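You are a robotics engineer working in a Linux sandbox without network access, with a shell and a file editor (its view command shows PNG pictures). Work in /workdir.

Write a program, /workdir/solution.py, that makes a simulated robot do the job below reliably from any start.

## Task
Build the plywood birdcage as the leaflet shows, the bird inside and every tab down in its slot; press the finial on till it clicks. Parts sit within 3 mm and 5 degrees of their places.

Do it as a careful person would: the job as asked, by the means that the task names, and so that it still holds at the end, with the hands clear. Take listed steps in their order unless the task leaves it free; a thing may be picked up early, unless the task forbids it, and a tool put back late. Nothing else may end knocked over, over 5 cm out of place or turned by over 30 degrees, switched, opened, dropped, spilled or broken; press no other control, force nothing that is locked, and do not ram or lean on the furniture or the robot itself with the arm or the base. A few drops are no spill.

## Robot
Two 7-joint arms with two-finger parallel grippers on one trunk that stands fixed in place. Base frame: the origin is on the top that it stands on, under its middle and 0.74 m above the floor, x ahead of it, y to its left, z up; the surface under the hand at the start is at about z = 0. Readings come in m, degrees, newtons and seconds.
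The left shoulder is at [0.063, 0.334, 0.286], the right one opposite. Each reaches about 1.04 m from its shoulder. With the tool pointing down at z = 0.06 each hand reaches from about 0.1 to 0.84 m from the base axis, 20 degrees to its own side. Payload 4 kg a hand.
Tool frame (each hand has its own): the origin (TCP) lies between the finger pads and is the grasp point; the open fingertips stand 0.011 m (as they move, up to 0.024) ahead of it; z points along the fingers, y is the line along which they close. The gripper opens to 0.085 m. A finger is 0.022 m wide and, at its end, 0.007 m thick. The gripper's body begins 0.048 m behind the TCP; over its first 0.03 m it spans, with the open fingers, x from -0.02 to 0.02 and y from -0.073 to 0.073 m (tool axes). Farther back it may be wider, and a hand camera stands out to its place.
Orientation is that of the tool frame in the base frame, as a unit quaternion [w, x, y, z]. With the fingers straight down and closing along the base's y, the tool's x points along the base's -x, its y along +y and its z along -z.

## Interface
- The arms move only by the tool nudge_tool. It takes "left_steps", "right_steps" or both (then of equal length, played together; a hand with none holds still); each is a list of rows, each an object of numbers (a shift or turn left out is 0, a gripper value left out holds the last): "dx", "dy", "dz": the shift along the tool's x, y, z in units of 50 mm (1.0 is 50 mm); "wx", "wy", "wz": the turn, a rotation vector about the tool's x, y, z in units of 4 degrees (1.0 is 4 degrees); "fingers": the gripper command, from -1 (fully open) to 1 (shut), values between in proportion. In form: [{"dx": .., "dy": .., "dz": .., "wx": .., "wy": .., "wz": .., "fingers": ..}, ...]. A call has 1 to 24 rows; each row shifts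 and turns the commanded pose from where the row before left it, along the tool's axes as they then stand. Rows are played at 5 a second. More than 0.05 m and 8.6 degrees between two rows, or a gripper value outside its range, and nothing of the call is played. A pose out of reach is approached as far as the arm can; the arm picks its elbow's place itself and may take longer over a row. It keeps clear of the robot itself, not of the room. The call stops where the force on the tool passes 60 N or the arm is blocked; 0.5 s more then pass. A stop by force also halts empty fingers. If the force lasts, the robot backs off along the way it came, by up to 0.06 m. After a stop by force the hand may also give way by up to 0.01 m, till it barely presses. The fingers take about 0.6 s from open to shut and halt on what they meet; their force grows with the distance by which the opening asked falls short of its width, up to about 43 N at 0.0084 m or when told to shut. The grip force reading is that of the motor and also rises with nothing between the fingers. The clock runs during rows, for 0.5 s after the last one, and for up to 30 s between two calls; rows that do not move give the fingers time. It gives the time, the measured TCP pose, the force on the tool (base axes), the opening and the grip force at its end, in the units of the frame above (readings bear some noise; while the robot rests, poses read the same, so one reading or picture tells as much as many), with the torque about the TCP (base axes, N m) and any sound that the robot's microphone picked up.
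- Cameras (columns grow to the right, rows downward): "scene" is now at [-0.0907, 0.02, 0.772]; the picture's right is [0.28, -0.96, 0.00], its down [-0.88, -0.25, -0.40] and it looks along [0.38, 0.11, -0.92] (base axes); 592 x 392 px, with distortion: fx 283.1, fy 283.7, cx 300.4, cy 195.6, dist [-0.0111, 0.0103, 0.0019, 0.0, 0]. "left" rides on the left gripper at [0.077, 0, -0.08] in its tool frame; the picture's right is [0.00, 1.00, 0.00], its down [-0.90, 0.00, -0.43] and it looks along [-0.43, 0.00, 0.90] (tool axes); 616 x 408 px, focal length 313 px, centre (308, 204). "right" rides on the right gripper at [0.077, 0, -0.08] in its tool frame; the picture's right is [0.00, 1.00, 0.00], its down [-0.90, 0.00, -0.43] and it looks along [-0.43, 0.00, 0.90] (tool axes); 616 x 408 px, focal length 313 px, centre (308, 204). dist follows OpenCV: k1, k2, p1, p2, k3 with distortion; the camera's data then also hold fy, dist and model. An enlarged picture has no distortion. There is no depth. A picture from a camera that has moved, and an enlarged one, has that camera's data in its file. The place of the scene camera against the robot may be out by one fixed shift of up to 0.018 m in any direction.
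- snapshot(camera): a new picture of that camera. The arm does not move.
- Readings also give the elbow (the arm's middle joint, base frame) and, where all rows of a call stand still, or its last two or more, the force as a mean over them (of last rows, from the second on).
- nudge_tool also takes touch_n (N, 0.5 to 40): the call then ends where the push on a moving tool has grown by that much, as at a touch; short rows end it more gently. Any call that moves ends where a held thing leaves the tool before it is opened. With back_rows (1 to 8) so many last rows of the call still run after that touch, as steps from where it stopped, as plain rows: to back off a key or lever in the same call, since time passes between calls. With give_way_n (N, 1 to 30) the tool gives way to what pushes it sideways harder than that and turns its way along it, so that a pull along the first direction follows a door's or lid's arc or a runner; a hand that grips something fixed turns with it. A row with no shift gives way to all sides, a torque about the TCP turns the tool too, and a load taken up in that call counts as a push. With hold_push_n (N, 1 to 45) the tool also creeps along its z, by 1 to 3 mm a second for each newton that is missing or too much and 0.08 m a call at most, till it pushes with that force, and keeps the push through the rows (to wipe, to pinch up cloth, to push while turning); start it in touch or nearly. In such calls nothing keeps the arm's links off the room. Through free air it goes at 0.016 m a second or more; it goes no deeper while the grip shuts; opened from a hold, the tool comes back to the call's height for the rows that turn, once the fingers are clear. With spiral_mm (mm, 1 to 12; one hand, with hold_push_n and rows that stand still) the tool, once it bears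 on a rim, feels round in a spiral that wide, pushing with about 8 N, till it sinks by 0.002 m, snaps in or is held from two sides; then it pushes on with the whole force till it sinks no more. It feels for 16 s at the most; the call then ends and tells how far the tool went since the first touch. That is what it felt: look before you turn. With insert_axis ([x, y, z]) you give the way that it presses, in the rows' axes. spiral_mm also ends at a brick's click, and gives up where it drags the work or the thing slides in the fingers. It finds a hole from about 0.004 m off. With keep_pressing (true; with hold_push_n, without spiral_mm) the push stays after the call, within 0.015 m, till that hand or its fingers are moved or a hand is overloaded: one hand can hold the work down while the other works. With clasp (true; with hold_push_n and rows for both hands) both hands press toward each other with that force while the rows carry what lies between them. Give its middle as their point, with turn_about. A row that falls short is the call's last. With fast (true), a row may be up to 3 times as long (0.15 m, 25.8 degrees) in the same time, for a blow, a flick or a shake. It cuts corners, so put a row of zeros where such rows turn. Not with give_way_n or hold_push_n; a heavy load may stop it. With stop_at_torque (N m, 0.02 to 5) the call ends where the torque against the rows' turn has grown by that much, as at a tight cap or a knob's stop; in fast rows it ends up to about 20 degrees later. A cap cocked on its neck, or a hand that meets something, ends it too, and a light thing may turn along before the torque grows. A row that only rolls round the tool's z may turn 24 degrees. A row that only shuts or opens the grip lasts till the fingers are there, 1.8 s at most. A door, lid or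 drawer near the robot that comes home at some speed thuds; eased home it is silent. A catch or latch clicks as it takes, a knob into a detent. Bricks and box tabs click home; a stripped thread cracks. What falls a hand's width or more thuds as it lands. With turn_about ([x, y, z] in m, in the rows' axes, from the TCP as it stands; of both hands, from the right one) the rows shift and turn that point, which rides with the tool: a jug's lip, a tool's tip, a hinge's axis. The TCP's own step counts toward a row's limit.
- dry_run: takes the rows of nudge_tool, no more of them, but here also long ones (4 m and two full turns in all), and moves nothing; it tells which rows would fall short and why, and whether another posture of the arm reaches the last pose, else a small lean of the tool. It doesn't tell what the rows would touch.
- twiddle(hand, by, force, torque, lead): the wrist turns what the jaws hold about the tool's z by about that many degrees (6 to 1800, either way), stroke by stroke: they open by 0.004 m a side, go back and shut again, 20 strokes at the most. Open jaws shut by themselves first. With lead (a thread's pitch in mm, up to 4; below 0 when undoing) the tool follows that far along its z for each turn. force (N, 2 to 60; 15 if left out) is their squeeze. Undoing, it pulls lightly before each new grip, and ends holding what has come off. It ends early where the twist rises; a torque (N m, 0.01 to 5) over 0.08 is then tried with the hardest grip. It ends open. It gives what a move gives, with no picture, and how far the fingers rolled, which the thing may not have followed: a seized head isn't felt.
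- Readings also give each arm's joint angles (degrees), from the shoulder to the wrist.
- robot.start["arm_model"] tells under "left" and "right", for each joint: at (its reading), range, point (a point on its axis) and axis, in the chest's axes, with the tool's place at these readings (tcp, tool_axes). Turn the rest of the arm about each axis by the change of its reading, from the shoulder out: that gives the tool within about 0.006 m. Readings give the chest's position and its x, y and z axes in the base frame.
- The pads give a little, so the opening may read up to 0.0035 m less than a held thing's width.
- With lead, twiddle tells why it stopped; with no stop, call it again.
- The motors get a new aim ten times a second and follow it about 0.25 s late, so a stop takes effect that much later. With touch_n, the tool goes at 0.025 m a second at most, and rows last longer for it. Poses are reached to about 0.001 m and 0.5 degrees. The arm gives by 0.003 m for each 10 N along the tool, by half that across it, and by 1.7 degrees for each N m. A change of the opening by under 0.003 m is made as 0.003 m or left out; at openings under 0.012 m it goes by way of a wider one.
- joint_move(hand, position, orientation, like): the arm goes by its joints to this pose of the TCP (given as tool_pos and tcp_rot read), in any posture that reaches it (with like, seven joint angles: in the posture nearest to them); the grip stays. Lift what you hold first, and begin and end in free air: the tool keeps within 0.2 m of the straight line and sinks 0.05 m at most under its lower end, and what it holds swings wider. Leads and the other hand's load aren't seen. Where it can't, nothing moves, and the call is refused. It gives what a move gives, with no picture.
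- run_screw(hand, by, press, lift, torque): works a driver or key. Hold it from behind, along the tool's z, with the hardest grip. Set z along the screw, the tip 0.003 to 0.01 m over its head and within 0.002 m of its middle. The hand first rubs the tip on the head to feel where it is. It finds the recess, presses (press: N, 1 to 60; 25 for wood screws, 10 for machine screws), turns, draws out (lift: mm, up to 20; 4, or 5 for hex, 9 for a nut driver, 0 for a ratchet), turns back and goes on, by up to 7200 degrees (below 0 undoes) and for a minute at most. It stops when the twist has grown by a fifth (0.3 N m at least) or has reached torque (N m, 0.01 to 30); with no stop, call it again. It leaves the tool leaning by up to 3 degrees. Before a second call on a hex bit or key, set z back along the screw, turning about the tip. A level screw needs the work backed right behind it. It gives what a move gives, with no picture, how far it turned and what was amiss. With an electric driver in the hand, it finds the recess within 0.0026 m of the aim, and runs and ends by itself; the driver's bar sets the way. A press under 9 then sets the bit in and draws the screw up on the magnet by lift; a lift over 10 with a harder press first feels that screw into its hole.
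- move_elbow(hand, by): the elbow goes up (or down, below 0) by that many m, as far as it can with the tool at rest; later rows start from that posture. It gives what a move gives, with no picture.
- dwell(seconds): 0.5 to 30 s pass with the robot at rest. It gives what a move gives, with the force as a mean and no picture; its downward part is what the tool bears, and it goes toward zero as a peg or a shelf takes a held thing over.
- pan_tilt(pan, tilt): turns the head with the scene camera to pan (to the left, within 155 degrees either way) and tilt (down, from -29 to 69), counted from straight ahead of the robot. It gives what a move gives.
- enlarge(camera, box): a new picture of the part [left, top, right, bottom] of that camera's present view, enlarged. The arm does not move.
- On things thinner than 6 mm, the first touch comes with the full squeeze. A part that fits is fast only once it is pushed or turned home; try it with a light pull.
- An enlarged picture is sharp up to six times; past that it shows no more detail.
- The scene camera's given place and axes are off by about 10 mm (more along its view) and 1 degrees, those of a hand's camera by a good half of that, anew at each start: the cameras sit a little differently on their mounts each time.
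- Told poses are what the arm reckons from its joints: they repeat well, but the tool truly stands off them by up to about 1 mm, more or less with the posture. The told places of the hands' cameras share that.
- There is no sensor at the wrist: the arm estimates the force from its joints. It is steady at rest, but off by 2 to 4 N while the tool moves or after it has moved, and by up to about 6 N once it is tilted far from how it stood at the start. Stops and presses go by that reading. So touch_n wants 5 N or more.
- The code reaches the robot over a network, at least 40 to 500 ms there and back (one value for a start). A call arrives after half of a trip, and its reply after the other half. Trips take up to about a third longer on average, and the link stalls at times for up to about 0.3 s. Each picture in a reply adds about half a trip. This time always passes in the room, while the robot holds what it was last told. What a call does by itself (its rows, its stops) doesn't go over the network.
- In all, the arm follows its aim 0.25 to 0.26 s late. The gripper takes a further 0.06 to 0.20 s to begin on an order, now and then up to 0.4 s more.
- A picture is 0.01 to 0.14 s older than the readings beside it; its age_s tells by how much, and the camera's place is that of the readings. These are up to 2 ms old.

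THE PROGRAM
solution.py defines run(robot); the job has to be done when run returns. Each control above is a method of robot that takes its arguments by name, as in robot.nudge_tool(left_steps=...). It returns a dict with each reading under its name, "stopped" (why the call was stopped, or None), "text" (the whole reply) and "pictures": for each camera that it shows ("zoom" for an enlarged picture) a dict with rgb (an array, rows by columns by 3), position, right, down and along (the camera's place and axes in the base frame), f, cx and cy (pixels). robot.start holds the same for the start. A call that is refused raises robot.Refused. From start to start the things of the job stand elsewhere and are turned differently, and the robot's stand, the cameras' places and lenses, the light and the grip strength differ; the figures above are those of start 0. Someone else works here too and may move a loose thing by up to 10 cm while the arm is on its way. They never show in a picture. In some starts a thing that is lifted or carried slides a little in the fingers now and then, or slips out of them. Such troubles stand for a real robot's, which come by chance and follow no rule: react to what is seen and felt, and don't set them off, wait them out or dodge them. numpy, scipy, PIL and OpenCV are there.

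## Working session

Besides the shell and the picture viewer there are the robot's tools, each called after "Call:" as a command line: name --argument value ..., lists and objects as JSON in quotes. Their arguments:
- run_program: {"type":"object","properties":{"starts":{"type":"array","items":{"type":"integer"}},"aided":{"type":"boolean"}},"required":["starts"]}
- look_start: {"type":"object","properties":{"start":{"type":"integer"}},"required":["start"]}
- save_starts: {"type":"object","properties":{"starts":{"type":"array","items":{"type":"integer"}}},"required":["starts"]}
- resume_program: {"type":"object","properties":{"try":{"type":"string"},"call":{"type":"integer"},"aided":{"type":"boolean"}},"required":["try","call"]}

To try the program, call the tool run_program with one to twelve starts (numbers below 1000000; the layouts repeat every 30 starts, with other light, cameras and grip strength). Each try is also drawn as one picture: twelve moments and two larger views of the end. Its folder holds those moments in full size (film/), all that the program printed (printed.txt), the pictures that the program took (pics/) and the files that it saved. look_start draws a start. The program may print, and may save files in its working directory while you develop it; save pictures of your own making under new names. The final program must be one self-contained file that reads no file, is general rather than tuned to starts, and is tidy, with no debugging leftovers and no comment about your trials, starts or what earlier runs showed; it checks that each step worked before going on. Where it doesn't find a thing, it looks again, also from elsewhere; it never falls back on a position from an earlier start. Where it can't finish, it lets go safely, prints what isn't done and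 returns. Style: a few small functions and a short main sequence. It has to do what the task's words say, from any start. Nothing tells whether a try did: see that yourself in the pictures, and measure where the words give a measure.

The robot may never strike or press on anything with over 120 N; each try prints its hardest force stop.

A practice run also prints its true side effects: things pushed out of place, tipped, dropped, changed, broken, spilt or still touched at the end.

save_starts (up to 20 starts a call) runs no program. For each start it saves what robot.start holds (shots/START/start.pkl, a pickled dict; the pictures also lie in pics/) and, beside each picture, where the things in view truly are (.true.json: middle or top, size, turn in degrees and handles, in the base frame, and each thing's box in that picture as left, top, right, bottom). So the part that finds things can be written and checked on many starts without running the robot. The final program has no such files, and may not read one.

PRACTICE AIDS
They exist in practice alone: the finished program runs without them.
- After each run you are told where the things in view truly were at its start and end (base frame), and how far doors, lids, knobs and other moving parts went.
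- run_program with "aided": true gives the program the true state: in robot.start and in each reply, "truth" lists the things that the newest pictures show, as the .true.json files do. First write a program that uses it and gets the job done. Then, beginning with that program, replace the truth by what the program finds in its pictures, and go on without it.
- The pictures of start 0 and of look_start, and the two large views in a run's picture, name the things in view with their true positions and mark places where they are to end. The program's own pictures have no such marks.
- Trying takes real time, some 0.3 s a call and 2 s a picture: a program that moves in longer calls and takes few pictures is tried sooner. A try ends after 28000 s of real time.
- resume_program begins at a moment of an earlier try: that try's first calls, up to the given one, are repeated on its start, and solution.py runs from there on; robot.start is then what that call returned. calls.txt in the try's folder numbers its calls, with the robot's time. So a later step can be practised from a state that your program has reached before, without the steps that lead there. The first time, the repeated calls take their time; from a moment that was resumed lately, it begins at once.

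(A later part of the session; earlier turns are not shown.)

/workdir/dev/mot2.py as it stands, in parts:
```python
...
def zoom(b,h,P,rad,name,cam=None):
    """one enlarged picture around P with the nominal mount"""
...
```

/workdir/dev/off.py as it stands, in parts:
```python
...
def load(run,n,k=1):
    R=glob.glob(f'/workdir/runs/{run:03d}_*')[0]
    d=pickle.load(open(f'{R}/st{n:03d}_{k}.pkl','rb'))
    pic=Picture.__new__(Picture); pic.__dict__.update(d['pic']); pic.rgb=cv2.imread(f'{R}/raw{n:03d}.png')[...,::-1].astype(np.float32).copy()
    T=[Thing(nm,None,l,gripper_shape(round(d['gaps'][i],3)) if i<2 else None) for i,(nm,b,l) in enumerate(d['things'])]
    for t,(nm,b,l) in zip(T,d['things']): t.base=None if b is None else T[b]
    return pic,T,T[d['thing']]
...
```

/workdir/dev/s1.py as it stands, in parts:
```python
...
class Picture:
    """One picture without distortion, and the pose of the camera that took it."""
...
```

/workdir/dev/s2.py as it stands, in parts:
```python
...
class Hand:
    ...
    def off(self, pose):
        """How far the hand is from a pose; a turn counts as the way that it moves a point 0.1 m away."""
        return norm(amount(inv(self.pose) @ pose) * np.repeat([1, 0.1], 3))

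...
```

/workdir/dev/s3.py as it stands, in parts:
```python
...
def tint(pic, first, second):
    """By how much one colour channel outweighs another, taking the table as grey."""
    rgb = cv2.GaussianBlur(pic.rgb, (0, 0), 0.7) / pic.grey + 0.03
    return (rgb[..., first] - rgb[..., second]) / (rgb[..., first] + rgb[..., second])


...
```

```bash
cd /workdir; cat dev/s3.py
```

```text
# ---------------------------------------------------------------- finding things

REGION = np.array([(x, y, 0) for x in (0.08, 0.66) for y in (-0.42, 0.48)])     # where the hands can work
BASES = ("plinth", "stand", "board")


def tint(pic, first, second):
    """By how much one colour channel outweighs another, taking the table as grey."""
    rgb = cv2.GaussianBlur(pic.rgb, (0, 0), 0.7) / pic.grey + 0.03
    return (rgb[..., first] - rgb[..., second]) / (rgb[..., first] + rgb[..., second])


def patches(pic, mask, z):
    """The patches of a mask as rectangles at the level z: pose (long side along y) and area."""
    for contour in cv2.findContours(mask.astype(np.uint8), cv2.RETR_EXTERNAL, cv2.CHAIN_APPROX_NONE)[0]:
        middle, (w, h), angle = cv2.minAreaRect(pic.on_plane(contour[:, 0], z)[:, :2].astype(np.float32))
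        yield shift(*middle) @ turn(z=angle + 90 * (w > h)), w * h


def likeness(pic, things, thing):
    """How well the picture shows wood and teal where the thing, with its load, has them: -1 to 1."""
    colour, _, number, firsts = render(pic, things)
    own = np.array([False] + [t.rides_on(thing) for t in things])[np.searchsorted(firsts, number, "right")]
    agreement = np.clip(tint(pic, 0, 2) / 0.1, -1, 1) * np.sign(colour[..., 0] - colour[..., 2])
    return agreement[own].sum() / max(1, own.sum())


def best_of(thing, guesses, judge):
    """Puts the thing at each guess, lets `judge` improve and rate it, and keeps the best. Returns its rating."""
    best = 0.0, thing.pose
    for guess in guesses:
        thing.pose = guess
        best = max(best, (judge(), thing.pose), key=lambda entry: entry[0])
    rating, thing.pose = best
    return rating


def spot_base(cell, pic, base):
    """Finds the plinth, the stand or the board anywhere in an overview."""
    def judge():
        scan(pic, cell.things, base, spread(35, 35, rz=45 if base.name == "plinth" else 12), 5 * MM)
        return scan(pic, cell.things, base, spread(5, 5, rz=4), 2 * MM) * likeness(pic, cell.things, base)
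    wood = cv2.morphologyEx((np.abs(tint(pic, 0, 2)) > 0.14).astype(np.uint8), cv2.MORPH_OPEN, np.ones((5, 5)))
    area, before = np.prod((base.shape.high - base.shape.low)[:2]), base.pose
    places = [T for T, size in patches(pic, wood, 0.015) if 0.7 * area < size]
    if base.name == "plinth":
        guesses = [T @ turn(z=90 * round(heading((inv(T) @ before)[:, 0]) / 90)) for T in places]
    else:
        guesses = [T @ turn(z=a) for T in places for a in (0, 180)]
    if best_of(base, guesses, judge) < 0.3:
        base.pose = before
        raise Trouble(f"the {base.name} was not found")


def locate(cell, pic, base, span, wanted=None):
    """Finds a base that stands within `span` of where it was believed. Returns the share of its edges found."""
    def judge():
        scan(pic, cell.things, base, spread(6, 6, rz=3), 1.2 * MM, wanted=wanted)
        return fit(pic, cell.things, base, spread(3, 3, 0.3, 0.03, 0.03, 2), 2.5 * MM, wanted=wanted)
    base.pose = before = level(base.pose)
    if span <= 6 * MM:
        return judge()
    scan(pic, cell.things, base, spread(span / MM, span / MM, rz=20), 5 * MM, wanted=wanted)
    return best_of(base, [before, base.pose], judge)


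def survey(cell):
    """Sets up the kit as it is laid out, and finds it."""
    plinth, stand, board = (cell.add(name, None, shift(x=-1) @ turn(z=-90)) for name in BASES)
    walls = [cell.add("side" if k else "door", stand, shift(0, -0.09 + 0.06 * k, 0.018)) for k in range(4)]
    on_board = [cell.add(name, board, shift(*np.array(place) * MM)) for name, place in (
        ("bird", (-25, 7.5, 14)), ("roof frame", (0, -82.5, 22)),
        ("slotted arch", (0, 62.5, 14)), ("spiked arch", (0, 122.5, 14)))]
    pic = cell.overview(REGION)
    for base in (board, stand, plinth):
        spot_base(cell, pic, base)
    return plinth, walls, *on_board


def calibrate(cell, hand, plinth):
    """Works out where the hand's camera really sits, from views of the plinth from all round."""
    def misfit(x):
        true = shift(*x[6:8]) @ level(plinth.pose) @ turn(z=x[8] / DEG)
        errors = [amount(inv(true @ shift(z=0.018)) @ told @ motion(x[:6]) @ seen @ shift(z=0.018)) for told, seen in views]
        return np.r_[(errors / spread(1, 1, 1, 0.4, 0.4, 0.4)).ravel(), x[:6] / spread(40, 40, 40, 8, 8, 8)]

    def viewpoint(wrist, aside=0.0):
        poses = [shift(*plinth.pose[:2, 3], 0.17) @ turn(z=yaw) @ DOWN @ shift(0.025, aside) for yaw in range(0, 360, 10)]
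        angles, margin = hand.arm.solve(poses)
        return poses[(np.abs(angles[:, 6] - wrist * DEG) + 10 * (margin < 3 * DEG)).argmin()]
    views = []
    hand.travel(raised(viewpoint(-135)))
    if locate(cell, hand.look(), plinth, 0.11) < 0.2:
        raise Trouble("the plinth is not where it was")
    for wrist, aside in product((-135, -45, 45, 135), (-0.06, 0.06)):
        hand.travel(viewpoint(wrist, aside), lift=False)
        pic = hand.look(plinth.extent(20 * MM))
        scan(pic, cell.things, plinth, spread(25, 25, 15, rz=3), 3 * MM)
        if min(fit(pic, cell.things, plinth, spread(20, 20, 20, 2, 2, 2), reach) for reach in (5 * MM, 2 * MM)) > 0.5:
            views.append((pic.pose, inv(pic.pose) @ plinth.pose))
        plinth.pose = level(plinth.pose)
    result = least_squares(misfit, np.zeros(9), x_scale=MM)
    if len(views) < 6 or np.abs(result.fun).max() > 2:
        raise Trouble(f"the {hand.side} camera's views of the plinth disagree")
    hand.mount = hand.mount @ motion(result.x[:6])
    plinth.pose = shift(*result.x[6:8]) @ plinth.pose @ turn(z=result.x[8] / DEG)


def map_clutter(cell, pic):
    """Heights of whatever else stands on the table, as a grid of points. A strange thing is taken to
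    be no steeper than a leaning leaflet."""
    x, y = np.meshgrid(np.arange(0, 0.75, 3 * MM), np.arange(-0.5, 0.55, 3 * MM))
    pixels = pic.pixels(apply(inv(pic.pose), np.dstack([x, y, 0 * x])))
    shade = np.log(cv2.GaussianBlur(pic.rgb.mean(2), (0, 0), 1) + 10)
    plain = cv2.erode((np.hypot(*np.gradient(shade)) < 0.018).astype(np.uint8), np.ones((3, 3)))
    labels = cv2.connectedComponents(plain, connectivity=4)[1]
    table = labels == np.bincount(labels[plain > 0]).argmax()
    known = cv2.dilate(((render(pic, cell.things)[1] > 0) | (tint(pic, 1, 2) > 0.5)).astype(np.uint8), np.ones((9, 9)))
    free = sample(cv2.dilate((table | (known > 0)).astype(np.uint8), np.ones((7, 7))), pixels, cv2.INTER_NEAREST)
    depth = cv2.distanceTransform(1 - free, cv2.DIST_L2, 5) * 3 * MM
    cell.clutter = np.dstack([x, y, np.where(depth > 0, 0.016 + 1.3 * depth, 0)]).reshape(-1, 3)


def clutter_height(cell, places):
    return cell.clutter[cKDTree(cell.clutter[:, :2]).query(places[..., :2])[1], 2]


def ground(cell, place):
    """The height of the table, or of the base that stands at this place."""
    for base in cell.things:
        if base.name in BASES and (np.abs(apply(inv(base.pose), place)[:2]) < base.shape.high[:2]).all():
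            return base.shape.high[2]
    return 0.0


def lying_finial(cell, place, yaw=0.0):
    return shift(*place[:2], ground(cell, place) + 0.0078) @ turn(z=yaw) @ turn(y=103) @ shift(z=-0.014)


def locate_finial(cell, pic, finial, span):
    """Finds the lying finial within `span` of where it was believed. Returns the share of its edges found."""
    def middle():
        return apply(finial.pose, np.array([0, 0, 0.014]))

    def judge():
        return scan(pic, cell.things, finial, spread(5, 5, rz=25), 1 * MM, shift(*middle()))
    if span > 10 * MM:
        places = [T[:3, 3] for T, size in patches(pic, tint(pic, 1, 2) > 0.5, ground(cell, middle()) + 0.009)
                  if 150e-6 < size < 1200e-6 and norm(T[:2, 3] - middle()[:2]) < span]
        if best_of(finial, [lying_finial(cell, p, yaw) for p in places for yaw in range(0, 360, 45)], judge) < 0.5:
            return 0.0
    elif judge() < 0.5:
        return 0.0
    frame = shift(*middle()) @ turn(z=heading(finial.pose[:, 2]))
    return fit(pic, cell.things, finial, spread(3, 3, 0.1, 0, 1, 10), 1.5 * MM, frame)


def spot_finial(cell, finial):
    """Finds the finial anywhere on the table; the leaflet's drawings of it lie in the clutter."""
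    pic = cell.overview(REGION)
    map_clutter(cell, pic)
    places = [T[:3, 3] for T, size in patches(pic, tint(pic, 1, 2) > 0.5, 0.009) if 100e-6 < size < 1200e-6]
    ring = np.c_[disc(0.03), np.zeros(12)]
    for place in sorted(places, key=lambda p: clutter_height(cell, p + ring).min()):
        finial.pose = lying_finial(cell, place)
        if locate_finial(cell, cell.overview(finial.extent(0.03)), finial, 0.025) > 0.5:
            return
    raise Trouble("the finial was not found")


# ---------------------------------------------------------------- handling the parts

@dataclass
class Handling:
    """How a kind of part is held and put in. Lengths are in millimetres, in the part's frame."""
    grips: list                 # tool poses, the best first
    width: float                # between the fingers
    turns: tuple                # degrees about the upright by which the seated part looks the same
    pegs: list                  # the points that enter the seat first
    play: tuple                 # how far they may be off, along x and y
    depth: float                # how far the part then sinks
    clear: float                # the height at which it is clear of its seat
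    aside: tuple = (0, 0, 0)    # where the tool goes, in its own frame, to see the seat past the part


def pinches(places, leans):
    return [shift(x * MM, 0, z * MM) @ turn(y=lean) @ turn(z=flip) @ DOWN
            for lean in leans for x, z in places for flip in (0, 180)]


WALL = Handling(pinches([(0, 87)], (0, 12, -12, 24, -24)), 4, (0, 180), [(-21, 0, -13), (21, 0, -13)], (0.6, 0.45), 13, 13)
ARCH_PEGS = [(-41.5, 0, -5), (41.5, 0, -5)]
HANDLING = {
    "bird": Handling(pinches([(0, 58)], (0, 12, -12)), 6, (0,), [(0, 0, -9)], (0.4, 0.4), 9, 9),
    "door": WALL,
    "side": WALL,
    "roof frame": Handling([turn(z=a) @ shift(0, 0.04, 0.0185) @ turn(z=flip) @ DOWN
                            for a in (0, 90, 180, 270) for flip in (0, 180)], 28, (0, 90, 180, 270),
                           np.c_[np.vstack(fourfold(np.array([(20, 42)]))), np.zeros(4)], (0.4, 0.4), 7, 7, (0, 110, 0)),
    "slotted arch": Handling(pinches([(0, 52)], (0, 12, -12)), 4, (0, 180), ARCH_PEGS, (0.6, 0.35), 5, 5),
    "spiked arch": Handling(pinches([(18, 46), (-18, 46)], (0,)), 4, (0, 180), ARCH_PEGS, (0.6, 0.35), 5, 20),
    "finial": Handling([shift(z=0.0125) @ turn(y=90 + pitch) @ turn(z=180) @ shift(z=(deep - 23.8) * MM)
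                        for pitch, deep in ((-4, 5.2), (-13, 6.5), (4, 3.8))], 18, range(0, 360, 10),
                       [(0, 0, 0)], (0.4, 0.4), 9, 9, (0, 0, -110)),
}


@dataclass
class Job:
    """A part, and its seat on another."""
    part: Thing
    base: Thing
    seat: np.ndarray
    guide: list         # the things by which the seat is sighted

    @property
    def how(self):
        return HANDLING[self.part.name]

    def goal(self, height=0.0):
        return shift(z=height * MM) @ self.base.pose @ self.seat


def hand_balls(gap):
    """Balls (x, y, z, radius) in the tool's frame that fill the fingers, the body, the camera and the wrist."""
    g, tip = gap / 2 / MM, fingertip(gap) / MM
    finger = [(x, g + 3.5, tip - z, 3.5) for x in (-7.5, 0, 7.5) for z in (3.5, 10)]
    finger += [(0, g + 7, tip - 18, 10), (0, g + 11, tip - 34, 13), (0, g + 20, tip - 55, 17), (0, 50, -63, 22)]
    half = finger + [(0, 20, -63, 22), (77, 28, -88, 23)]
    wrist = [(77, 0, -88, 23)] + [(0, 0, z, 48) for z in range(-115, -330, -40)]
    return np.array(half + [(x, -y, z, r) for x, y, z, r in half] + wrist) * MM


def room(cell, poses, gap, part):
    """For each tool pose, the least distance of the hand's balls from other things, in radii."""
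    balls = hand_balls(gap)
    centres = np.array([apply(T, balls[:, :3]) for T in poses])
    distance = centres[..., 2]
    for thing in cell.things[len(cell.hands):]:
        local, shape = apply(inv(thing.pose), centres), thing.shape
        if thing.name in BASES:
            distance = np.minimum(distance, norm(local - local.clip(shape.low, shape.high), axis=2))
        elif thing is not part:
            distance = np.minimum(distance, shape.tree.query(local, distance_upper_bound=0.08)[0])
    if part.base is None:
        above = cKDTree(cell.clutter).query(centres)[0] * (centres[..., 2] > clutter_height(cell, centres))
        distance = np.minimum(distance, np.maximum(above, 0.9 * balls[:, 3]))
    return (distance / balls[:, 3]).min(1)


def merit(cell, hand, poses, gap, part, aside=np.eye(4)):
    """How well a hand reaches each tool pose and the way there: 1 at best, below 0 where it can't."""
    reach = np.min([hand.arm.solve([change(T) for T in poses])[1] for change in (
        lambda T: T, raised, lambda T: raised(T @ aside), lambda T: T @ aside)], 0)
    return np.minimum(np.minimum((reach - 3 * DEG) / (15 * DEG), (room(cell, poses, gap, part) - 0.85) / 0.3), 1)


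def view_offset(job, grip):
    """The tool's way aside; across the fingers it leads to the side where the part sticks out."""
    x, y, z = np.array(job.how.aside) * MM
    return shift(x, y * np.sign(inv(grip)[1, 3]), z)


def plan(cell, job, avoid):
    """The hand, the grip and the turn of the seat that suit best, other than those to avoid."""
    how, options = job.how, []
    gap = (how.width + 14) * MM
    for hand in cell.hands:
        taking = merit(cell, hand, [job.part.pose @ grip for grip in how.grips], gap, job.part)
        for k, grip in enumerate(how.grips):
            if taking[k] > 0:
                placing = merit(cell, hand, [job.goal() @ turn(z=a) @ grip for a in how.turns], gap, job.part,
                                view_offset(job, grip))
                bonus = 0.1 * (hand is cell.working) - 0.3 * k / len(how.grips) - 0.05 * avoid.count((hand, k))
                options += [(min(taking[k], m) + 0.1 * m + bonus, hand, k, a) for m, a in zip(placing, how.turns) if m > 0]
    if not options:
        raise Trouble(f"no hand can take the {job.part.name} and put it in")
    _, hand, k, a = max(options, key=lambda option: option[0])
    avoid.append((hand, k))
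    job.seat = job.seat @ turn(z=a)
    return hand, how.grips[k]


def sight(cell, hand, part, span):
    """Looks for a part that is not held, with whatever it stands on."""
    pic = hand.look(None if span > 0.05 else part.extent(30 * MM))
    if part.name == "finial" and part.base is None:
        share = locate_finial(cell, pic, part, span)
    else:
        share = locate(cell, pic, part.root, span)
    if share < 0.45:
        raise Trouble(f"the {part.root.name} is not where it was")
    return pic


def pick(cell, hand, part, grip):
    """Finds the part, grips it and lifts it."""
    how = HANDLING[part.name]
    cell.use(hand)
    hand.fingers((how.width + 14) * MM)
    hand.travel(raised(part.pose @ grip))
    sight(cell, hand, part, 0.12)
    hand.travel(raised(part.pose @ grip))
    hand.go(shift(z=0.045) @ part.pose @ grip)
    pic = sight(cell, hand, part, 6 * MM)
    if part.base:
        scan(pic, cell.things, part, spread(rx=3, ry=2), 0.8 * MM)
        if fit(pic, cell.things, part, spread(0.5, 0.5, 0.3, 0.5, 0.5, 0.5), 1.5 * MM) < 0.4:
            raise Trouble(f"the {part.name} is not in its place")
    hand.go(shift(z=0.04) @ part.pose @ grip, within=1.2 * MM)
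    hand.go(part.pose @ grip, step=8 * MM, touch_n=8)
    hand.fingers(0)
    if not -3.5 < hand.gap / MM - how.width < 1.5:
        raise Trouble(f"the {part.name} was missed")
    part.put(hand.tool, hand.pose @ motion(amount(inv(hand.pose) @ part.pose @ grip) * [1, 0, 1, 0, 1, 0]) @ inv(grip))
    hand.go(shift(z=0.04) @ hand.pose, step=8 * MM)


def check_grip(cell, pic, hand, part):
    """Measures how the part sits in the fingers, but for its height."""
    frame = shift(*(hand.pose - part.pose)[:3, 3]) @ part.pose
    if part.name == "finial":
        scan(pic, cell.things, part, spread(3, 0, 4, ry=15), 0.5 * MM, hand.pose)
        return fit(pic, cell.things, part, spread(1, 0.2, 1, 0.5, 3, 0.5), 0.8 * MM, hand.pose)
    scan(pic, cell.things, part, spread(3, ry=3), 0.4 * MM, frame)
    return fit(pic, cell.things, part, spread(0.5, 0.2, 0.05, 0.2, 0.5, 0.2), 0.8 * MM, frame)


def lower(hand, job, height, force):
    """Lets the held part straight down till it touches, at most to 6 mm under `height`. Returns
    its height over its seat, in millimetres."""
    def now():
        return (job.part.pose - job.goal())[2, 3] / MM
    hand.move(shift(z=(height - 6 - now()) * MM) @ hand.pose, step=2.5 * MM, touch_n=force)
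    _log('lowered', force, _a(inv(job.goal()) @ job.part.pose), _truth(job.part))
    return now()


def feel_slide(hand, job):
    """Sets the held part down beside its seat, to feel how far it has slid in the fingers."""
    part, clear = job.part, job.how.clear
    outward = -1 if inv(job.seat)[1, 3] > 0 else 1
    hand.go(job.goal(clear + 28) @ shift(6 * MM, outward * 6 * MM) @ inv(part.local), step=0.02, touch_n=10)
    slide = lower(hand, job, clear, 7) - clear - 0.5
    if slide < -5:
        raise Trouble(f"the {part.name} met nothing beside its seat")
    part.pose = shift(z=-slide * MM) @ part.pose
    hand.go(shift(z=0.012) @ hand.pose)


def settle(hand, job, height, offset=(0, 0)):
    """Brings the held part's pegs over their seat. The arm moves in steps of about a millimetre, so
    this tries neighbouring steps till one is near enough."""
    pegs, play = np.array(job.how.pegs) * MM, np.array(job.how.play) * MM
    goal = job.goal(height) @ shift(*np.array(offset) * MM)
    for k in range(14):
        error = inv(goal) @ job.part.pose
        miss, twist = apply(error, pegs) - pegs, amount(error)[3:]
        if (np.abs(miss[:, :2]) < play * (1 + 0.12 * k)).all() and abs(miss[:, 2].mean()) < 1.2 * MM and norm(twist) < 0.8 * DEG:
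            return
        back = np.r_[-miss.mean(0), -twist * (np.abs(twist) > 0.3 * DEG)]
        if norm(back[:3]) < 1.2 * MM:
            back[:3] = 0.7 * back[:3] + np.r_[0.6 * play * (np.cos(2.4 * k), np.sin(2.4 * k)), 0]
        about = goal @ shift(*pegs.mean(0) + miss.mean(0))
        if hand.move(about @ motion(back) @ inv(about) @ hand.pose, step=5 * MM, touch_n=6):
            return


def sight_seat(cell, hand, job):
    """Measures the seat and the held part in one picture. Returns the share of the seat's edges found."""
    pic = hand.look(np.vstack([thing.extent(10 * MM) for thing in (job.part, *job.guide)]))
    cage = job.base.root
    before, share = cage.pose, locate(cell, pic, cage, 5 * MM, job.guide)
    if share < 0.45:
        cage.pose = before
    check_grip(cell, pic, hand, job.part)
    return share


def insert(cell, hand, job, grip):
    """Carries the held part to its seat, lines it up and lets it down."""
    part, how, aside = job.part, job.how, view_offset(job, grip)

    def over(height):
        return job.goal(height) @ inv(part.local)
    hand.travel(raised(over(0) @ aside))
    sight(cell, hand, job.base, 0.12)
    hand.travel(raised(over(0) @ aside))
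    for offset in [(0, 0), (0, 0), (0, 1), (0, -1), (1.5, 0), (-1.5, 0)]:
        if part.name != "finial":
            feel_slide(hand, job)
        hand.go(over(how.clear + 12) @ aside, step=0.02)
        if sight_seat(cell, hand, job) < 0.45:
            raise Trouble(f"the {job.base.root.name} is not where it was")
        hand.go(over(how.clear + 8), step=0.02)
        for height in sorted({how.clear, how.depth}, reverse=True):
            settle(hand, job, height + 4, offset)
        if any(lower(hand, job, 0, force) < 2.2 for force in (7, 12, 30)[:2 + (part.name == "finial")]):
            return
        hand.go(shift(z=(how.clear + 5) * MM) @ hand.pose, step=5 * MM)
    raise Trouble(f"the {part.name} does not go in")


def let_go(cell, hand, job):
    """Opens the fingers, rises and checks from aside that the part sits as it should."""
    part, how = job.part, job.how
    hand.fingers((how.width + 14) * MM)
    part.put(job.base, job.goal())
    hand.go(shift(z=0.05) @ hand.pose, step=0.02)
    views = [hand.pose @ shift(0, 0, -0.1)] if part.name == "finial" else [
        shift(z=0.02) @ hand.pose @ shift(y=y) for y in (-0.07, 0.07)]
    hand.go(shift(z=0.02) @ hand.pose, views[hand.arm.solve(views)[1].argmax()])
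    pic = hand.look(np.vstack([job.base.extent(8 * MM), part.extent(12 * MM)]))
    locate(cell, pic, part.root, 4 * MM, [t for t in cell.things if t.rides_on(job.base) and t is not part])
    scan(pic, cell.things, part, spread(z=how.depth), 0.5 * MM)
    share = fit(pic, cell.things, part, spread(0.3, 0.2, 1, 0.7, 0.7, 3 if part.name == "bird" else 0.3), 1.5 * MM)
    error = amount(inv(job.goal()) @ part.pose)
    if share < 0.4 or abs(error[2]) > 1.5 * MM or norm(error[3:]) > 3 * DEG:
        raise Trouble(f"the {part.name} does not sit right")


def regroup(cell, job, home):
    """After a step has failed: lifts the hand clear, and finds everything afresh."""
    hand, part = cell.working, job.part
    if part.base is hand.tool and hand.gap / MM < job.how.width - 3:
        part.base, part.local = home
    if part.base is not hand.tool:
        hand.fingers(max(hand.gap, (job.how.width + 14) * MM))
    hand.go(raised(hand.pose), step=0.02)


def do(cell, job):
    """Puts a part in its seat, in several attempts if need be."""
    part, avoid, home = job.part, [], (job.part.base, job.part.local)
    for _ in range(6):
        try:
            if part.base is not cell.working.tool:
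                if part.name == "finial":
                    spot_finial(cell, part)
                hand, grip = plan(cell, job, avoid)
                pick(cell, hand, part, grip)
            insert(cell, hand, job, grip)
            return let_go(cell, hand, job)
        except Trouble as trouble:
            print(f"{part.name}: {trouble}")
            regroup(cell, job, home)
    raise Trouble(f"the {part.name} could not be put in")


def prepare(cell):
    plinth, walls, bird, roof, slotted, spiked = survey(cell)
    seen = plinth.pose
    for hand in cell.hands:
        cell.use(hand)
        calibrate(cell, hand, plinth)
    cell.correction = shift(*(plinth.pose - seen)[:3, 3])
    for base in (walls[0].base, bird.base):
        base.pose = cell.correction @ base.pose
    return [Job(bird, plinth, shift(z=0.018), [plinth]),
            *(Job(wall, plinth, turn(z=a) @ shift(0, -0.042, 0.018), [plinth]) for wall, a in zip(walls, (0, 90, 270, 180))),
            Job(roof, plinth, shift(z=0.108), walls),
            Job(slotted, roof, shift(z=0.006), [roof]),
            Job(spiked, roof, shift(z=0.006) @ turn(z=90), [roof]),
            Job(cell.add("finial", None, shift(x=-1)), spiked, shift(z=0.048), [slotted, spiked])]
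```

```bash
cd /workdir; cat dev/hook.py dev/main.py dev/mk.sh dev/off.py dev/lg.sh dev/ed.py dev/mont.py; ls runs/023_start2 | head -80
```

```text
# ================================================================ development hooks (not in the final program)
import sys as _sys, pickle as _pickle, time as _time, os as _os, copyreg as _copyreg
_LOG = open('log.txt', 'w', buffering=1) if 'OFFLINE' not in globals() else _sys.stdout
_S = dict(calls=0, pic=0, cell=None, clock=0, truth=None, depth=0, ov={})
def _log(*a): print('%3d %5.0f' % (_S['calls'], _S['clock']), '  ' * _S['depth'], *a, file=_LOG)
def _v(v): return '[' + ' '.join('%.2f' % x for x in v) + ']'
def _a(T): return _v(amount(T) / spread(1, 1, 1, 1, 1, 1))
def _p(T): return _v(np.r_[T[:3, 3] * 1000, Rotation.from_matrix(T[:3, :3]).as_euler('xyz', degrees=True)])
def _overlay(pic, things, wanted):
    im = np.clip(pic.rgb[..., ::-1], 0, 255).astype(np.uint8).copy() if pic.n not in _S['ov'] else _S['ov'][pic.n]
    pts, along, step = visible_edges(pic, things, wanted)
    if len(pts):
        at, across = edge_pixels(pic, apply(inv(pic.pose), pts), along @ pic.pose[:3, :3])
        for u, o in zip(at, find_edges(pic, at, across, step, 2.5)):
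            cv2.circle(im, (int(u[0]*16), int(u[1]*16)), 10, (0,255,0) if abs(o) < 1.2 else (0,0,255), -1, cv2.LINE_AA, 4)
    _S['ov'] = {pic.n: im}
    cv2.imwrite('ov%03d.jpg' % pic.n, im)
_call = Cell.call
def _call2(self, control, **kw):
    _S['calls'] += 1; _S['cell'] = self
    r = _call(self, control, **kw)
    _S['clock'] = r.get('clock', _S['clock']); _S['truth'] = r.get('truth', _S['truth'])
    extra = [l for l in r['text'].split('\n') if not l.startswith(('left', 'right', 'clock', 'chest', 'head pan'))] if control != 'enlarge' else []
    if [l for l in extra if 'changed by as much' not in l]: _log('!', control, ' | '.join(l[:130] for l in extra if 'changed by as much' not in l), [r.get(h + '_contact_force') for h in ('left', 'right') if h + '_steps' in kw], [k for k in r if k.startswith('sound')])
    return r
Cell.call = _call2
_picture = Cell.picture
def _picture2(self, *a):
    pic = _picture(self, *a); pic.n = _S['calls']; cv2.imwrite('ov%03d.jpg' % pic.n, pic.rgb[..., ::-1].astype(np.uint8)); return pic
Cell.picture = _picture2
def _dump(pic, things, thing, name):
    if getattr(pic, 'dumped', 0) < 4:
        pic.dumped = getattr(pic, 'dumped', 0) + 1; cv2.imwrite('raw%03d.png' % pic.n, pic.rgb[..., ::-1].astype(np.uint8)) if pic.dumped == 1 else 0
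        _pickle.dump(dict(pic={k: v for k, v in pic.__dict__.items() if k != 'rgb'}, thing=things.index(thing), gaps=[h.gap for h in _S['cell'].hands],
                          things=[(t.name, things.index(t.base) if t.base else None, t.local) for t in things]), open('st%03d_%d.pkl' % (pic.n, pic.dumped), 'wb'))
_scan, _fit = scan, fit
def scan(pic, things, thing, span, tolerance, frame=None, wanted=None):
    _dump(pic, things, thing, 'scan'); b = thing.pose; r = _scan(pic, things, thing, span, tolerance, frame, wanted)
    if not _S.get('quiet'): _log('scan', thing.name, '%.2f' % r, _a(inv(b) @ thing.pose))
    return r
def fit(pic, things, thing, slack, reach=2 * MM, frame=None, wanted=None):
    _dump(pic, things, thing, 'fit'); b = thing.pose; r = _fit(pic, things, thing, slack, reach, frame, wanted)
    if not _S.get('quiet'):
        _log('fit ', thing.name, '%.2f' % r, _a(inv(b) @ thing.pose), '->', _p(thing.pose)); _overlay(pic, things, wanted or [t for t in things if t.rides_on(thing)])
    return r
_best_of = best_of
def best_of(thing, guesses, judge):
    q = _S.get('quiet'); _S['quiet'] = 1; L = []; r = _best_of(thing, guesses, lambda: (L.append(judge()), L[-1])[1]); _S['quiet'] = q; _log('best', thing.name, _v(sorted(L)[::-1][:4]), _p(thing.pose)); return r
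_NAMES = {'door': 'cage door', 'side': 'cage side', 'bird': 'yellow bird', 'finial': 'yellow finial', 'plinth': 'cage plinth'}
def _truth(part):
    L = [t for t in _S['truth'] or [] if t['name'] == _NAMES.get(part.name, part.name)]
    if not L: return ''
    c = apply(part.pose, (part.shape.low + part.shape.high) / 2); t = min(L, key=lambda t: norm(t['centre'] - c))
    return 'TRUE %s-est %s yaw %s tilt %s' % (part.name, _v((t['centre'] - c) * 1000), t.get('yaw'), t.get('tilt'))
def _wrap(name, after=None):
    if name not in globals(): return
    f = globals()[name]
    def g(*a, **k):
        _log(name, *[x.name if isinstance(x, Thing) else x.part.name if isinstance(x, Job) else x.side if isinstance(x, Hand) else x for x in a if isinstance(x, (Thing, Job, Hand, int, float, tuple))])
        _S['depth'] += 1; c = _S['calls']
        try: r = f(*a, **k)
        except Trouble as e: _log('TROUBLE', e); raise
        finally: _S['depth'] -= 1
        if after: _log('  =', after(r, *a), 'calls', _S['calls'] - c)
        return r
    globals()[name] = g
_wrap('calibrate', lambda r, cell, hand, pl: _a(hand.mount) + _p(pl.pose) + _truth(pl))
_wrap('plan', lambda r, cell, job, *a: r[0].side + ' grip ' + _p(r[1]) + ' seat ' + _p(job.seat))
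_wrap('pick', lambda r, cell, hand, part, grip: 'gap %s inhand %s J %s %s' % (hand.gap, _a(part.local @ grip), np.degrees(hand.angles).round().tolist(), _truth(part)))
_wrap('settle', lambda r, hand, job, height, *a: _a(inv(job.goal(height)) @ job.part.pose))
_wrap('check_grip', lambda r, cell, pic, hand, part, *a: _truth(part))
_wrap('insert', lambda r, cell, hand, job, grip: _a(inv(job.goal()) @ job.part.pose) + ' J %s ' % np.degrees(hand.angles).round().tolist() + _truth(job.part))
_wrap('let_go', lambda r, cell, hand, job: _a(inv(job.goal()) @ job.part.pose) + _truth(job.part))
for _n in ('spot_finial', 'recover', 'relay', 'press', 'hand_over', 'find_fallen', 'inspect'): _wrap(_n)

def _save(cell, jobs, k):
    T = cell.things; ix = lambda t: T.index(t) if t else None
    _pickle.dump(dict(calls=_S['calls'], k=k, things=[(t.name, ix(t.base), t.local) for t in T], jobs=[(ix(j.part), ix(j.base), j.seat, [ix(g) for g in j.guide]) for j in jobs],
                      start=_S['start'], corr=[h.mount for h in cell.hands], scene=cell.correction, clutter=cell.clutter,
                      working=cell.hands.index(cell.working)), open('job%d.pkl' % k, 'wb'))
    _log('SAVED job', k, 'at call', _S['calls'])
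def _load(robot, path):
    d = _pickle.load(open(path, 'rb')); now = robot.start
    class R: start = d['start']
    cell = Cell(R); cell.robot = robot; _S.update(calls=d['calls'], start=d['start'], cell=cell)
    cell.reply = now if 'left_tool_pos' in now else robot.dwell(seconds=0.5)
    for h, c in zip(cell.hands, d['corr']): h.mount = c; h.update()
    for name, b, local in d['things'][2:]: cell.add(name, None, local)
    for t, (name, b, local) in zip(cell.things, d['things']): t.base = None if b is None else cell.things[b]
    cell.correction, cell.clutter, cell.working = d['scene'], d['clutter'], cell.hands[d['working']]
    return cell, [Job(cell.things[p], cell.things[b], s, [cell.things[i] for i in g]) for p, b, s, g in d['jobs']], d['k']


def run(robot):
    if RESUME:
        cell, jobs, first = _load(robot, RESUME)
    else:
        _S['start'] = robot.start
        cell, first = Cell(robot), 0
        jobs = prepare(cell)
        if first <= k < LAST:
            _save(cell, jobs, k)
            do(cell, job)
    _save(cell, jobs, min(LAST, 9))
#!/bin/bash
# usage: mk.sh [resume pickle] [last]
cd /workdir; cat dev/s1.py dev/s2.py dev/s3.py dev/hook.py dev/main.py > solution.py
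if [ -n "$1" ] && [ "$1" != "-" ]; then echo "RESUME = '/workdir/$1'" >> solution.py; else echo "RESUME = None" >> solution.py; fi
echo "LAST = ${2:-9}" >> solution.py; python3 -m py_compile solution.py
import sys,pickle,time,json,glob
for f in('s1','s2','s3','ov'): exec(open(f'/workdir/dev/{f}.py').read())
def load(run,n,k=1):
    R=glob.glob(f'/workdir/runs/{run:03d}_*')[0]
    d=pickle.load(open(f'{R}/st{n:03d}_{k}.pkl','rb'))
    pic=Picture.__new__(Picture); pic.__dict__.update(d['pic']); pic.rgb=cv2.imread(f'{R}/raw{n:03d}.png')[...,::-1].astype(np.float32).copy()
    T=[Thing(nm,None,l,gripper_shape(round(d['gaps'][i],3)) if i<2 else None) for i,(nm,b,l) in enumerate(d['things'])]
    for t,(nm,b,l) in zip(T,d['things']): t.base=None if b is None else T[b]
    return pic,T,T[d['thing']]
def A(T): return (amount(T)/spread(1,1,1,1,1,1)).round(2).tolist()
#!/bin/bash
# lg.sh RUNDIR FROM TO [pattern to drop]
awk -v a=$2 -v b=$3 '$1>=a && $1<=b' $1/log.txt | grep -vE "${4:-scan (plinth|stand|board)|settle (left|right)|check_grip|SAVED|changed \[}" | sed -e 's/  */ /g; s/\([[ ]\)-\?0\.00\b/\10/g' | cut -c1-210
def sub(f,a,b):
    f='/workdir/dev/'+f; s=open(f).read(); assert s.count(a)==1,(f,a,s.count(a)); open(f,'w').write(s.replace(a,b))
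def between(f,a,b,new):
    f='/workdir/dev/'+f; s=open(f).read(); i=s.index(a); j=s.index(b,i) if b else len(s); open(f,'w').write(s[:i]+new+s[j:])
import cv2,numpy as np,sys
def mont(files,out,cols=2,scale=1.0,rot=False):
    ims=[]
    for f in files:
        im=cv2.imread(f) if isinstance(f,str) else f
        if im is None: im=np.zeros((408,616,3),np.uint8)
        if rot: im=im[::-1,::-1].copy()
        c=np.zeros((408,616,3),np.uint8); 
        if im.shape[0]>408 or im.shape[1]>616:
            k=min(408/im.shape[0],616/im.shape[1]); im=cv2.resize(im,None,fx=k,fy=k,interpolation=cv2.INTER_AREA)
        c[:im.shape[0],:im.shape[1]]=im[:408,:616]
        if isinstance(f,str): cv2.putText(c,f.split('/')[-1],(3,14),0,0.5,(0,0,255),1)
        ims.append(c)
    while len(ims)%cols: ims.append(np.zeros_like(ims[0]))
    m=np.vstack([np.hstack(ims[i:i+cols]) for i in range(0,len(ims),cols)])
    cv2.imwrite(out,cv2.resize(m,None,fx=scale,fy=scale,interpolation=cv2.INTER_CUBIC if scale>1 else cv2.INTER_AREA))
if __name__=='__main__':
    a=sys.argv[1:]
    mont(a[4:],a[0],int(a[1]),float(a[2]),a[3]=='1')
calls.txt
film
film.png
job4.pkl
job5.pkl
job6.pkl
job7.pkl
job8.pkl
log.txt
ov143.jpg
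ov145.jpg
ov153.jpg
ov158.jpg
ov165.jpg
ov169.jpg
ov171.jpg
ov178.jpg
ov183.jpg
ov193.jpg
ov197.jpg
ov199.jpg
ov206.jpg
ov211.jpg
ov222.jpg
ov226.jpg
ov228.jpg
ov234.jpg
ov239.jpg
ov250.jpg
ov253.jpg
ov257.jpg
ov261.jpg
ov265.jpg
ov269.jpg
ov273.jpg
pics
printed.txt
raw143.png
raw145.png
raw153.png
raw158.png
raw165.png
raw169.png
raw171.png
raw178.png
raw183.png
raw193.png
raw197.png
raw199.png
raw206.png
raw211.png
raw222.png
raw226.png
raw228.png
raw234.png
raw239.png
raw250.png
solution.py
st143_1.pkl
st143_2.pkl
st143_3.pkl
st143_4.pkl
st145_1.pkl
st145_2.pkl
st145_3.pkl
st145_4.pkl
st153_1.pkl
st153_2.pkl
st153_3.pkl
st153_4.pkl
st158_1.pkl
st158_2.pkl
st158_3.pkl
st158_4.pkl
st165_1.pkl
st165_2.pkl
st165_3.pkl
st165_4.pkl
st169_1.pkl
st169_2.pkl
```

View /workdir/runs/023_start2/ov253.jpg

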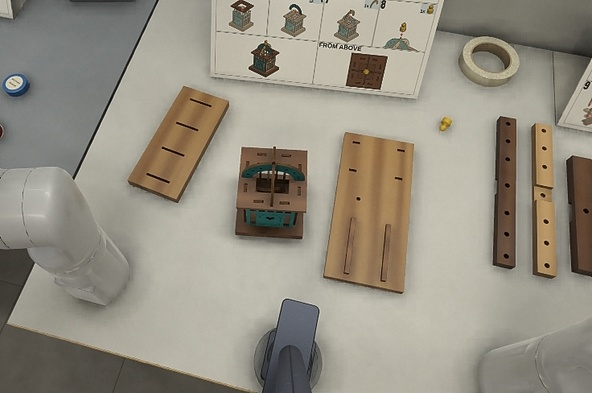

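```bash
cd /workdir; grep SAVED runs/023_start2/log.txt; tail -30 runs/023_start2/calls.txt | cut -c1-150; head -3 runs/023_start2/calls.txt | cut -c1-150; ls runs/023_start2/pics | tail; cat dev/ov.py; cat dev/t5.py; cat tab.py
```

```text
139     0  SAVED job 4 at call 139
165   265  SAVED job 5 at call 165
193   317  SAVED job 6 at call 193
222   361  SAVED job 7 at call 222
250   402  SAVED job 8 at call 250
246 399.0 s nudge_tool
247 400.0 s nudge_tool
248 401.1 s nudge_tool
249 402.3 s nudge_tool
250 402.4 s enlarge
251 407.6 s nudge_tool
252 410.8 s joint_move
253 410.8 s enlarge
254 411.9 s nudge_tool
255 412.9 s nudge_tool
256 415.1 s joint_move
257 415.2 s enlarge
258 416.0 s nudge_tool
259 417.0 s nudge_tool
260 419.2 s joint_move
261 419.3 s enlarge
262 420.1 s nudge_tool
263 420.9 s nudge_tool
264 423.2 s joint_move
265 423.2 s enlarge
266 424.1 s nudge_tool
267 424.8 s nudge_tool
268 427.0 s joint_move
269 427.1 s enlarge
270 427.9 s nudge_tool
271 428.7 s nudge_tool
272 430.9 s joint_move
273 430.9 s enlarge
274 431.8 s nudge_tool
275 432.5 s nudge_tool
1 7.9 s joint_move
2 13.3 s nudge_tool
3 15.9 s nudge_tool
297_zoom.json
297_zoom.png
301_zoom.json
301_zoom.png
305_zoom.json
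305_zoom.png
309_zoom.json
309_zoom.png
314_zoom.json
314_zoom.png
def overlay(pic, things, wanted):
    im = np.clip(pic.rgb[..., ::-1], 0, 255).astype(np.uint8).copy()
    pts, along, step = visible_edges(pic, things, wanted)
    if len(pts):
        at, across = edge_pixels(pic, apply(inv(pic.pose), pts), along @ pic.pose[:3, :3])
        off = find_edges(pic, at, across, step, 2.5)
        for u, o in zip(at, off):
            cv2.circle(im, (int(u[0]*16), int(u[1]*16)), 10, (0,255,0) if abs(o) < 1.2 else (0,0,255), -1, cv2.LINE_AA, 4)
    return im
def show(T):
    return np.r_[T[:3,3]*1000, Rotation.from_matrix(T[:3,:3]).as_euler('xyz', degrees=True)].round(2).tolist()
# planner on the true layouts
import sys,pickle,time,json,glob; sys.path.insert(0,'dev')
for f in('s1','s2','s3','ov'): exec(open(f'dev/{f}.py').read())
class R: pass
for s in range(int(sys.argv[1]),int(sys.argv[2])):
    r=R(); r.start=pickle.load(open(f'shots/{s}/start.pkl','rb')); cell=Cell(r)
    T={t['name'].split()[-1]:t for t in json.load(open(f'shots/{s}/pics/000_scene.true.json'))['things']}
    cell.overview=lambda p:None
    def spot_base(cell,pic,b): t=T[b.name]; y=t['yaw']; b.pose=shift(*t['centre'][:2])@turn(z=(y+45)%90-135 if b.name=='plinth' else y)
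    def calibrate(*a): pass
    cell.use=lambda h:None
    jobs=prepare(cell); o=[]; t0=time.time()
    for job in jobs[:8]:
        try:
            av=[]; h,g=plan(cell,job,av); cell.working=h
            o.append('%s%d(%.1f,%.1f)'%(h.side[0],av[0][1],merit(cell,h,[job.part.pose@g],(job.how.width+14)*MM,job.part)[0],merit(cell,h,[job.goal()@g],(job.how.width+14)*MM,job.part,view_offset(job,g))[0]))
        except Trouble as e: o.append('NONE')
        job.part.put(job.base,job.goal())
    fin=jobs[8]; ok=[]
    for h in cell.hands:
        ok.append([round(merit(cell,h,[fin.goal()@turn(z=a)@g for a in fin.how.turns],.032,jobs[7].part,view_offset(fin,g)).max(),1) for g in fin.how.grips])
    print(s,*o,np.array(ok).tolist(),round(time.time()-t0,1))
import json,pickle
for s in range(30):
    T=json.load(open(f'shots/{s}/pics/000_scene.true.json'))['things']
    st=pickle.load(open(f'shots/{s}/start.pkl','rb'))
    o=[]
    for t in T:
        n=t['name']
        if n in('cage plinth','slotted stand','parts board','yellow finial','birdcage leaflet'):
            o.append(f"{n.split()[-1][:5]} {t['centre'][0]:.3f},{t['centre'][1]:.3f},{t['yaw']:.0f}"+(f",t{t['tilt']}" if t['tilt'] else ''))
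    print(s,' | '.join(o))
```

```bash
cd /workdir; ls runs/023_start2/pics | wc -l; ls runs/023_start2/pics | grep zoom.png | tr '\n' ' '; cat > /tmp/a.py <<'E'
exec(open('/workdir/dev/off.py').read())
import glob
f=sorted(glob.glob('/workdir/runs/023_start2/pics/*zoom.png'))[-1]
d=json.load(open(f.replace('.png','.json'))); print(d)
im=cv2.imread(f)[...,::-1]
print(im.shape, np.median(im,(0,1)))
print(im[118:132:2,440:452:2])
E
python3 /tmp/a.py
```

```text
54
168_zoom.png 173_zoom.png 175_zoom.png 184_zoom.png 189_zoom.png 197_zoom.png 202_zoom.png 204_zoom.png 212_zoom.png 218_zoom.png 228_zoom.png 233_zoom.png 235_zoom.png 242_zoom.png 248_zoom.png 260_zoom.png 264_zoom.png 266_zoom.png 273_zoom.png 278_zoom.png 289_zoom.png 293_zoom.png 297_zoom.png 301_zoom.png 305_zoom.png 309_zoom.png 314_zoom.png {'position': [-0.0846, 0.0209, 0.7765], 'right': [0.2676, -0.9635, 0.0], 'down': [-0.858, -0.2383, -0.455], 'along': [0.4384, 0.1218, -0.8905], 'f': 479.0, 'cx': 249.0, 'cy': 176.5, 'age_s': 0.039}
(393, 592, 3) [160. 154. 142.]
[[[172 169 155]
  [191 181 148]
  [153 127  48]
  [183 152  60]
  [192 167  94]
  [189 177 139]]

 [[168 162 146]
  [147 125  67]
  [192 158  59]
  [203 168  62]
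  [206 169  66]
  [176 148  64]]

 [[149 141 120]
  [107  81  22]
  [145 113  25]
  [162 128  33]
  [206 171  68]
  [158 130  47]]

 [[150 139 112]
  [123  97  27]
  [175 141  49]
  [160 129  41]
  [142 113  35]
  [152 135  89]]

 [[150 126  64]
  [200 167  65]
  [204 169  65]
  [130 105  39]
  [118 103  68]
  [155 150 131]]

 [[142 118  50]
  [193 159  62]
  [177 147  56]
  [139 124  81]
  [137 133 120]
  [153 150 139]]

 [[142 128  89]
  [120  99  41]
  [136 120  77]
  [156 151 131]
  [158 156 143]
  [159 156 145]]]
```

```bash
cd /workdir; cat > /tmp/a.py <<'E'
exec(open('/workdir/dev/off.py').read())
for s in range(30):
    st=pickle.load(open(f'shots/{s}/start.pkl','rb'))
    o=[]
    for cam in ('scene','left','right'):
        pic=Picture(st['pictures'][cam])
        T={t['name']:t for t in json.load(open(f'shots/{s}/pics/000_{cam}.true.json'))['things']}
        ti=tint(pic,1,2); t2=tint(pic,0,1)
        def stat(n):
            if n not in T: return '-'
            b=np.array(T[n].get('box',T[n].get('box_px'))).round().astype(int).clip(0); v=ti[b[1]:b[3]+1,b[0]:b[2]+1]; w=t2[b[1]:b[3]+1,b[0]:b[2]+1]
            if not v.size: return '-'
            m=v>np.percentile(v,70)
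            if not m.any(): return '-'
            return '%.2f/%.2f'%(np.percentile(v,85 if 'fin' in n else 90),np.median(w[m]))
        o.append(f"{cam[0]} {pic.grey.round().astype(int).tolist()} fin {stat('yellow finial')} st {stat('slotted stand')}")
    print(s,' | '.join(o))
E
python3 /tmp/a.py; python3 -c "
import json
print([t for t in json.load(open('/workdir/shots/2/pics/000_scene.true.json'))['things'] if 'fin' in t['name']])"
```

```text
[{'name': 'yellow finial', 'centre': [0.496, -0.203, 0.008], 'size': [0.018, 0.018, 0.028], 'yaw': 108.0, 'tilt': 102, 'foot_top_z': [-0.006, 0.022], 'box': [396, 166, 403, 173]}]AttributeError: 'NoneType' object has no attribute 'rint'

The above exception was the direct cause of the following exception:

Traceback (most recent call last):
  File "/tmp/a.py", line 16, in <module>
    o.append(f"{cam[0]} {pic.grey.round().astype(int).tolist()} fin {stat('yellow finial')} st {stat('slotted stand')}")
                                                                     ~~~~^^^^^^^^^^^^^^^^^
  File "/tmp/a.py", line 11, in stat
    b=np.array(T[n].get('box',T[n].get('box_px'))).round().astype(int).clip(0); v=ti[b[1]:b[3]+1,b[0]:b[2]+1]; w=t2[b[1]:b[3]+1,b[0]:b[2]+1]
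      ~~~~~~~~~~~~~~~~~~~~~~~~~~~~~~~~~~~~~~~~~~~~~~~~~~^^
TypeError: loop of ufunc does not support argument 0 of type NoneType which has no callable rint method
```

```bash
cd /workdir; sed -i "s/if n not in T: return '-'/if n not in T or not T[n].get('box'): return '-'/" /tmp/a.py; python3 /tmp/a.py
```

```text
0 s [133, 126, 116] fin 0.31/0.07 st 0.18/0.11 | l [143, 154, 159] fin - st 0.15/0.12 | r [165, 149, 133] fin - st 0.17/0.11
1 s [177, 163, 153] fin 0.29/0.05 st 0.19/0.11 | l [187, 176, 171] fin - st 0.15/0.09 | r [203, 182, 163] fin - st 0.16/0.10
2 s [115, 112, 104] fin 0.26/0.06 st 0.17/0.11 | l [145, 133, 125] fin - st 0.19/0.09 | r [183, 181, 172] fin 0.39/0.08 st 0.16/0.11
3 s [140, 130, 118] fin 0.28/0.06 st 0.15/0.10 | l [164, 157, 154] fin 0.52/0.09 st 0.16/0.09 | r [177, 166, 147] fin 0.42/0.09 st 0.16/0.11
4 s [134, 131, 121] fin - st 0.16/0.10 | l [138, 132, 125] fin 0.51/0.09 st 0.18/0.11 | r [174, 163, 142] fin 0.50/0.09 st 0.18/0.12
5 s [133, 129, 121] fin 0.32/0.07 st 0.18/0.11 | l [131, 134, 133] fin - st 0.16/0.11 | r [162, 152, 141] fin - st 0.18/0.11
6 s [134, 124, 113] fin 0.32/0.06 st 0.15/0.10 | l [190, 177, 166] fin 0.45/0.08 st 0.18/0.10 | r [196, 174, 152] fin 0.47/0.07 st 0.15/0.10
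7 s [126, 124, 118] fin 0.29/0.07 st 0.17/0.11 | l [168, 153, 143] fin - st 0.20/0.12 | r [188, 186, 179] fin - st 0.15/0.09
8 s [158, 156, 152] fin 0.33/0.07 st 0.17/0.11 | l [152, 153, 154] fin - st 0.17/0.10 | r [159, 150, 140] fin 0.44/0.07 st 0.15/0.09
9 s [121, 120, 119] fin 0.25/0.06 st 0.16/0.11 | l [121, 119, 118] fin - st 0.13/0.11 | r [184, 173, 161] fin 0.46/0.09 st 0.16/0.11
10 s [157, 152, 139] fin 0.28/0.06 st 0.18/0.12 | l [150, 143, 132] fin 0.49/0.09 st 0.17/0.10 | r [236, 225, 200] fin 0.49/0.07 st 0.18/0.11
11 s [140, 131, 119] fin 0.39/0.12 st 0.18/0.12 | l [168, 155, 147] fin - st 0.15/0.10 | r [155, 142, 127] fin 0.52/0.10 st 0.17/0.11
12 s [145, 137, 125] fin 0.22/0.05 st 0.17/0.11 | l [187, 170, 159] fin - st 0.15/0.09 | r [187, 178, 164] fin 0.48/0.08 st 0.18/0.11
13 s [126, 124, 113] fin 0.30/0.07 st 0.17/0.12 | l [123, 113, 106] fin - st 0.18/0.09 | r [177, 163, 139] fin 0.41/0.07 st 0.17/0.12
14 s [136, 132, 121] fin 0.32/0.07 st 0.19/0.11 | l [178, 181, 170] fin - st 0.14/0.10 | r [179, 159, 131] fin 0.48/0.06 st 0.14/0.08
15 s [121, 122, 120] fin 0.32/0.08 st 0.18/0.12 | l [138, 141, 144] fin 0.48/0.10 st 0.18/0.11 | r [153, 152, 147] fin 0.44/0.08 st 0.17/0.10
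16 s [127, 123, 115] fin 0.28/0.07 st 0.17/0.11 | l [142, 137, 134] fin 0.49/0.10 st 0.17/0.11 | r [155, 148, 135] fin 0.45/0.07 st -
17 s [148, 141, 133] fin 0.32/0.08 st 0.18/0.12 | l [143, 139, 140] fin - st 0.19/0.10 | r [170, 162, 152] fin 0.50/0.07 st -
18 s [150, 147, 145] fin 0.30/0.07 st 0.19/0.12 | l [165, 168, 169] fin - st 0.16/0.11 | r [193, 181, 169] fin 0.48/0.09 st 0.17/0.11
19 s [120, 111, 103] fin 0.36/0.08 st 0.18/0.11 | l [112, 117, 118] fin - st 0.16/0.11 | r [175, 177, 166] fin 0.50/0.10 st 0.16/0.12
20 s [159, 150, 140] fin 0.27/0.07 st 0.15/0.11 | l [141, 133, 131] fin - st 0.14/0.09 | r [176, 164, 148] fin 0.47/0.08 st -
21 s [157, 152, 148] fin 0.25/0.06 st 0.16/0.10 | l [187, 171, 168] fin - st 0.16/0.07 | r [192, 169, 149] fin - st -
22 s [131, 134, 132] fin 0.33/0.08 st 0.18/0.12 | l [146, 139, 134] fin 0.48/0.10 st 0.16/0.10 | r [174, 165, 153] fin 0.46/0.08 st 0.18/0.11
23 s [119, 113, 104] fin 0.25/0.06 st 0.17/0.12 | l [146, 143, 133] fin - st 0.19/0.13 | r [169, 157, 139] fin 0.46/0.09 st 0.18/0.13
24 s [148, 142, 129] fin 0.27/0.08 st 0.17/0.12 | l [180, 173, 159] fin 0.51/0.07 st 0.14/0.08 | r [182, 168, 145] fin 0.43/0.07 st 0.15/0.10
25 s [144, 141, 134] fin 0.26/0.06 st 0.16/0.11 | l [193, 191, 182] fin 0.48/0.09 st 0.11/0.09 | r [217, 209, 200] fin 0.45/0.08 st 0.15/0.11
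26 s [150, 144, 134] fin 0.25/0.06 st 0.17/0.10 | l [180, 175, 166] fin 0.49/0.09 st 0.18/0.12 | r [204, 186, 169] fin 0.48/0.08 st 0.16/0.11
27 s [160, 158, 158] fin 0.40/0.08 st 0.16/0.11 | l [159, 162, 168] fin - st 0.17/0.11 | r [255, 255, 254] fin - st 0.18/0.11
28 s [130, 126, 113] fin 0.22/0.06 st 0.18/0.11 | l [187, 171, 168] fin 0.48/0.06 st 0.16/0.07 | r [180, 167, 150] fin 0.43/0.07 st 0.19/0.11
29 s [128, 129, 126] fin 0.30/0.07 st 0.17/0.11 | l [123, 128, 128] fin - st 0.18/0.11 | r [130, 123, 109] fin - st -
```

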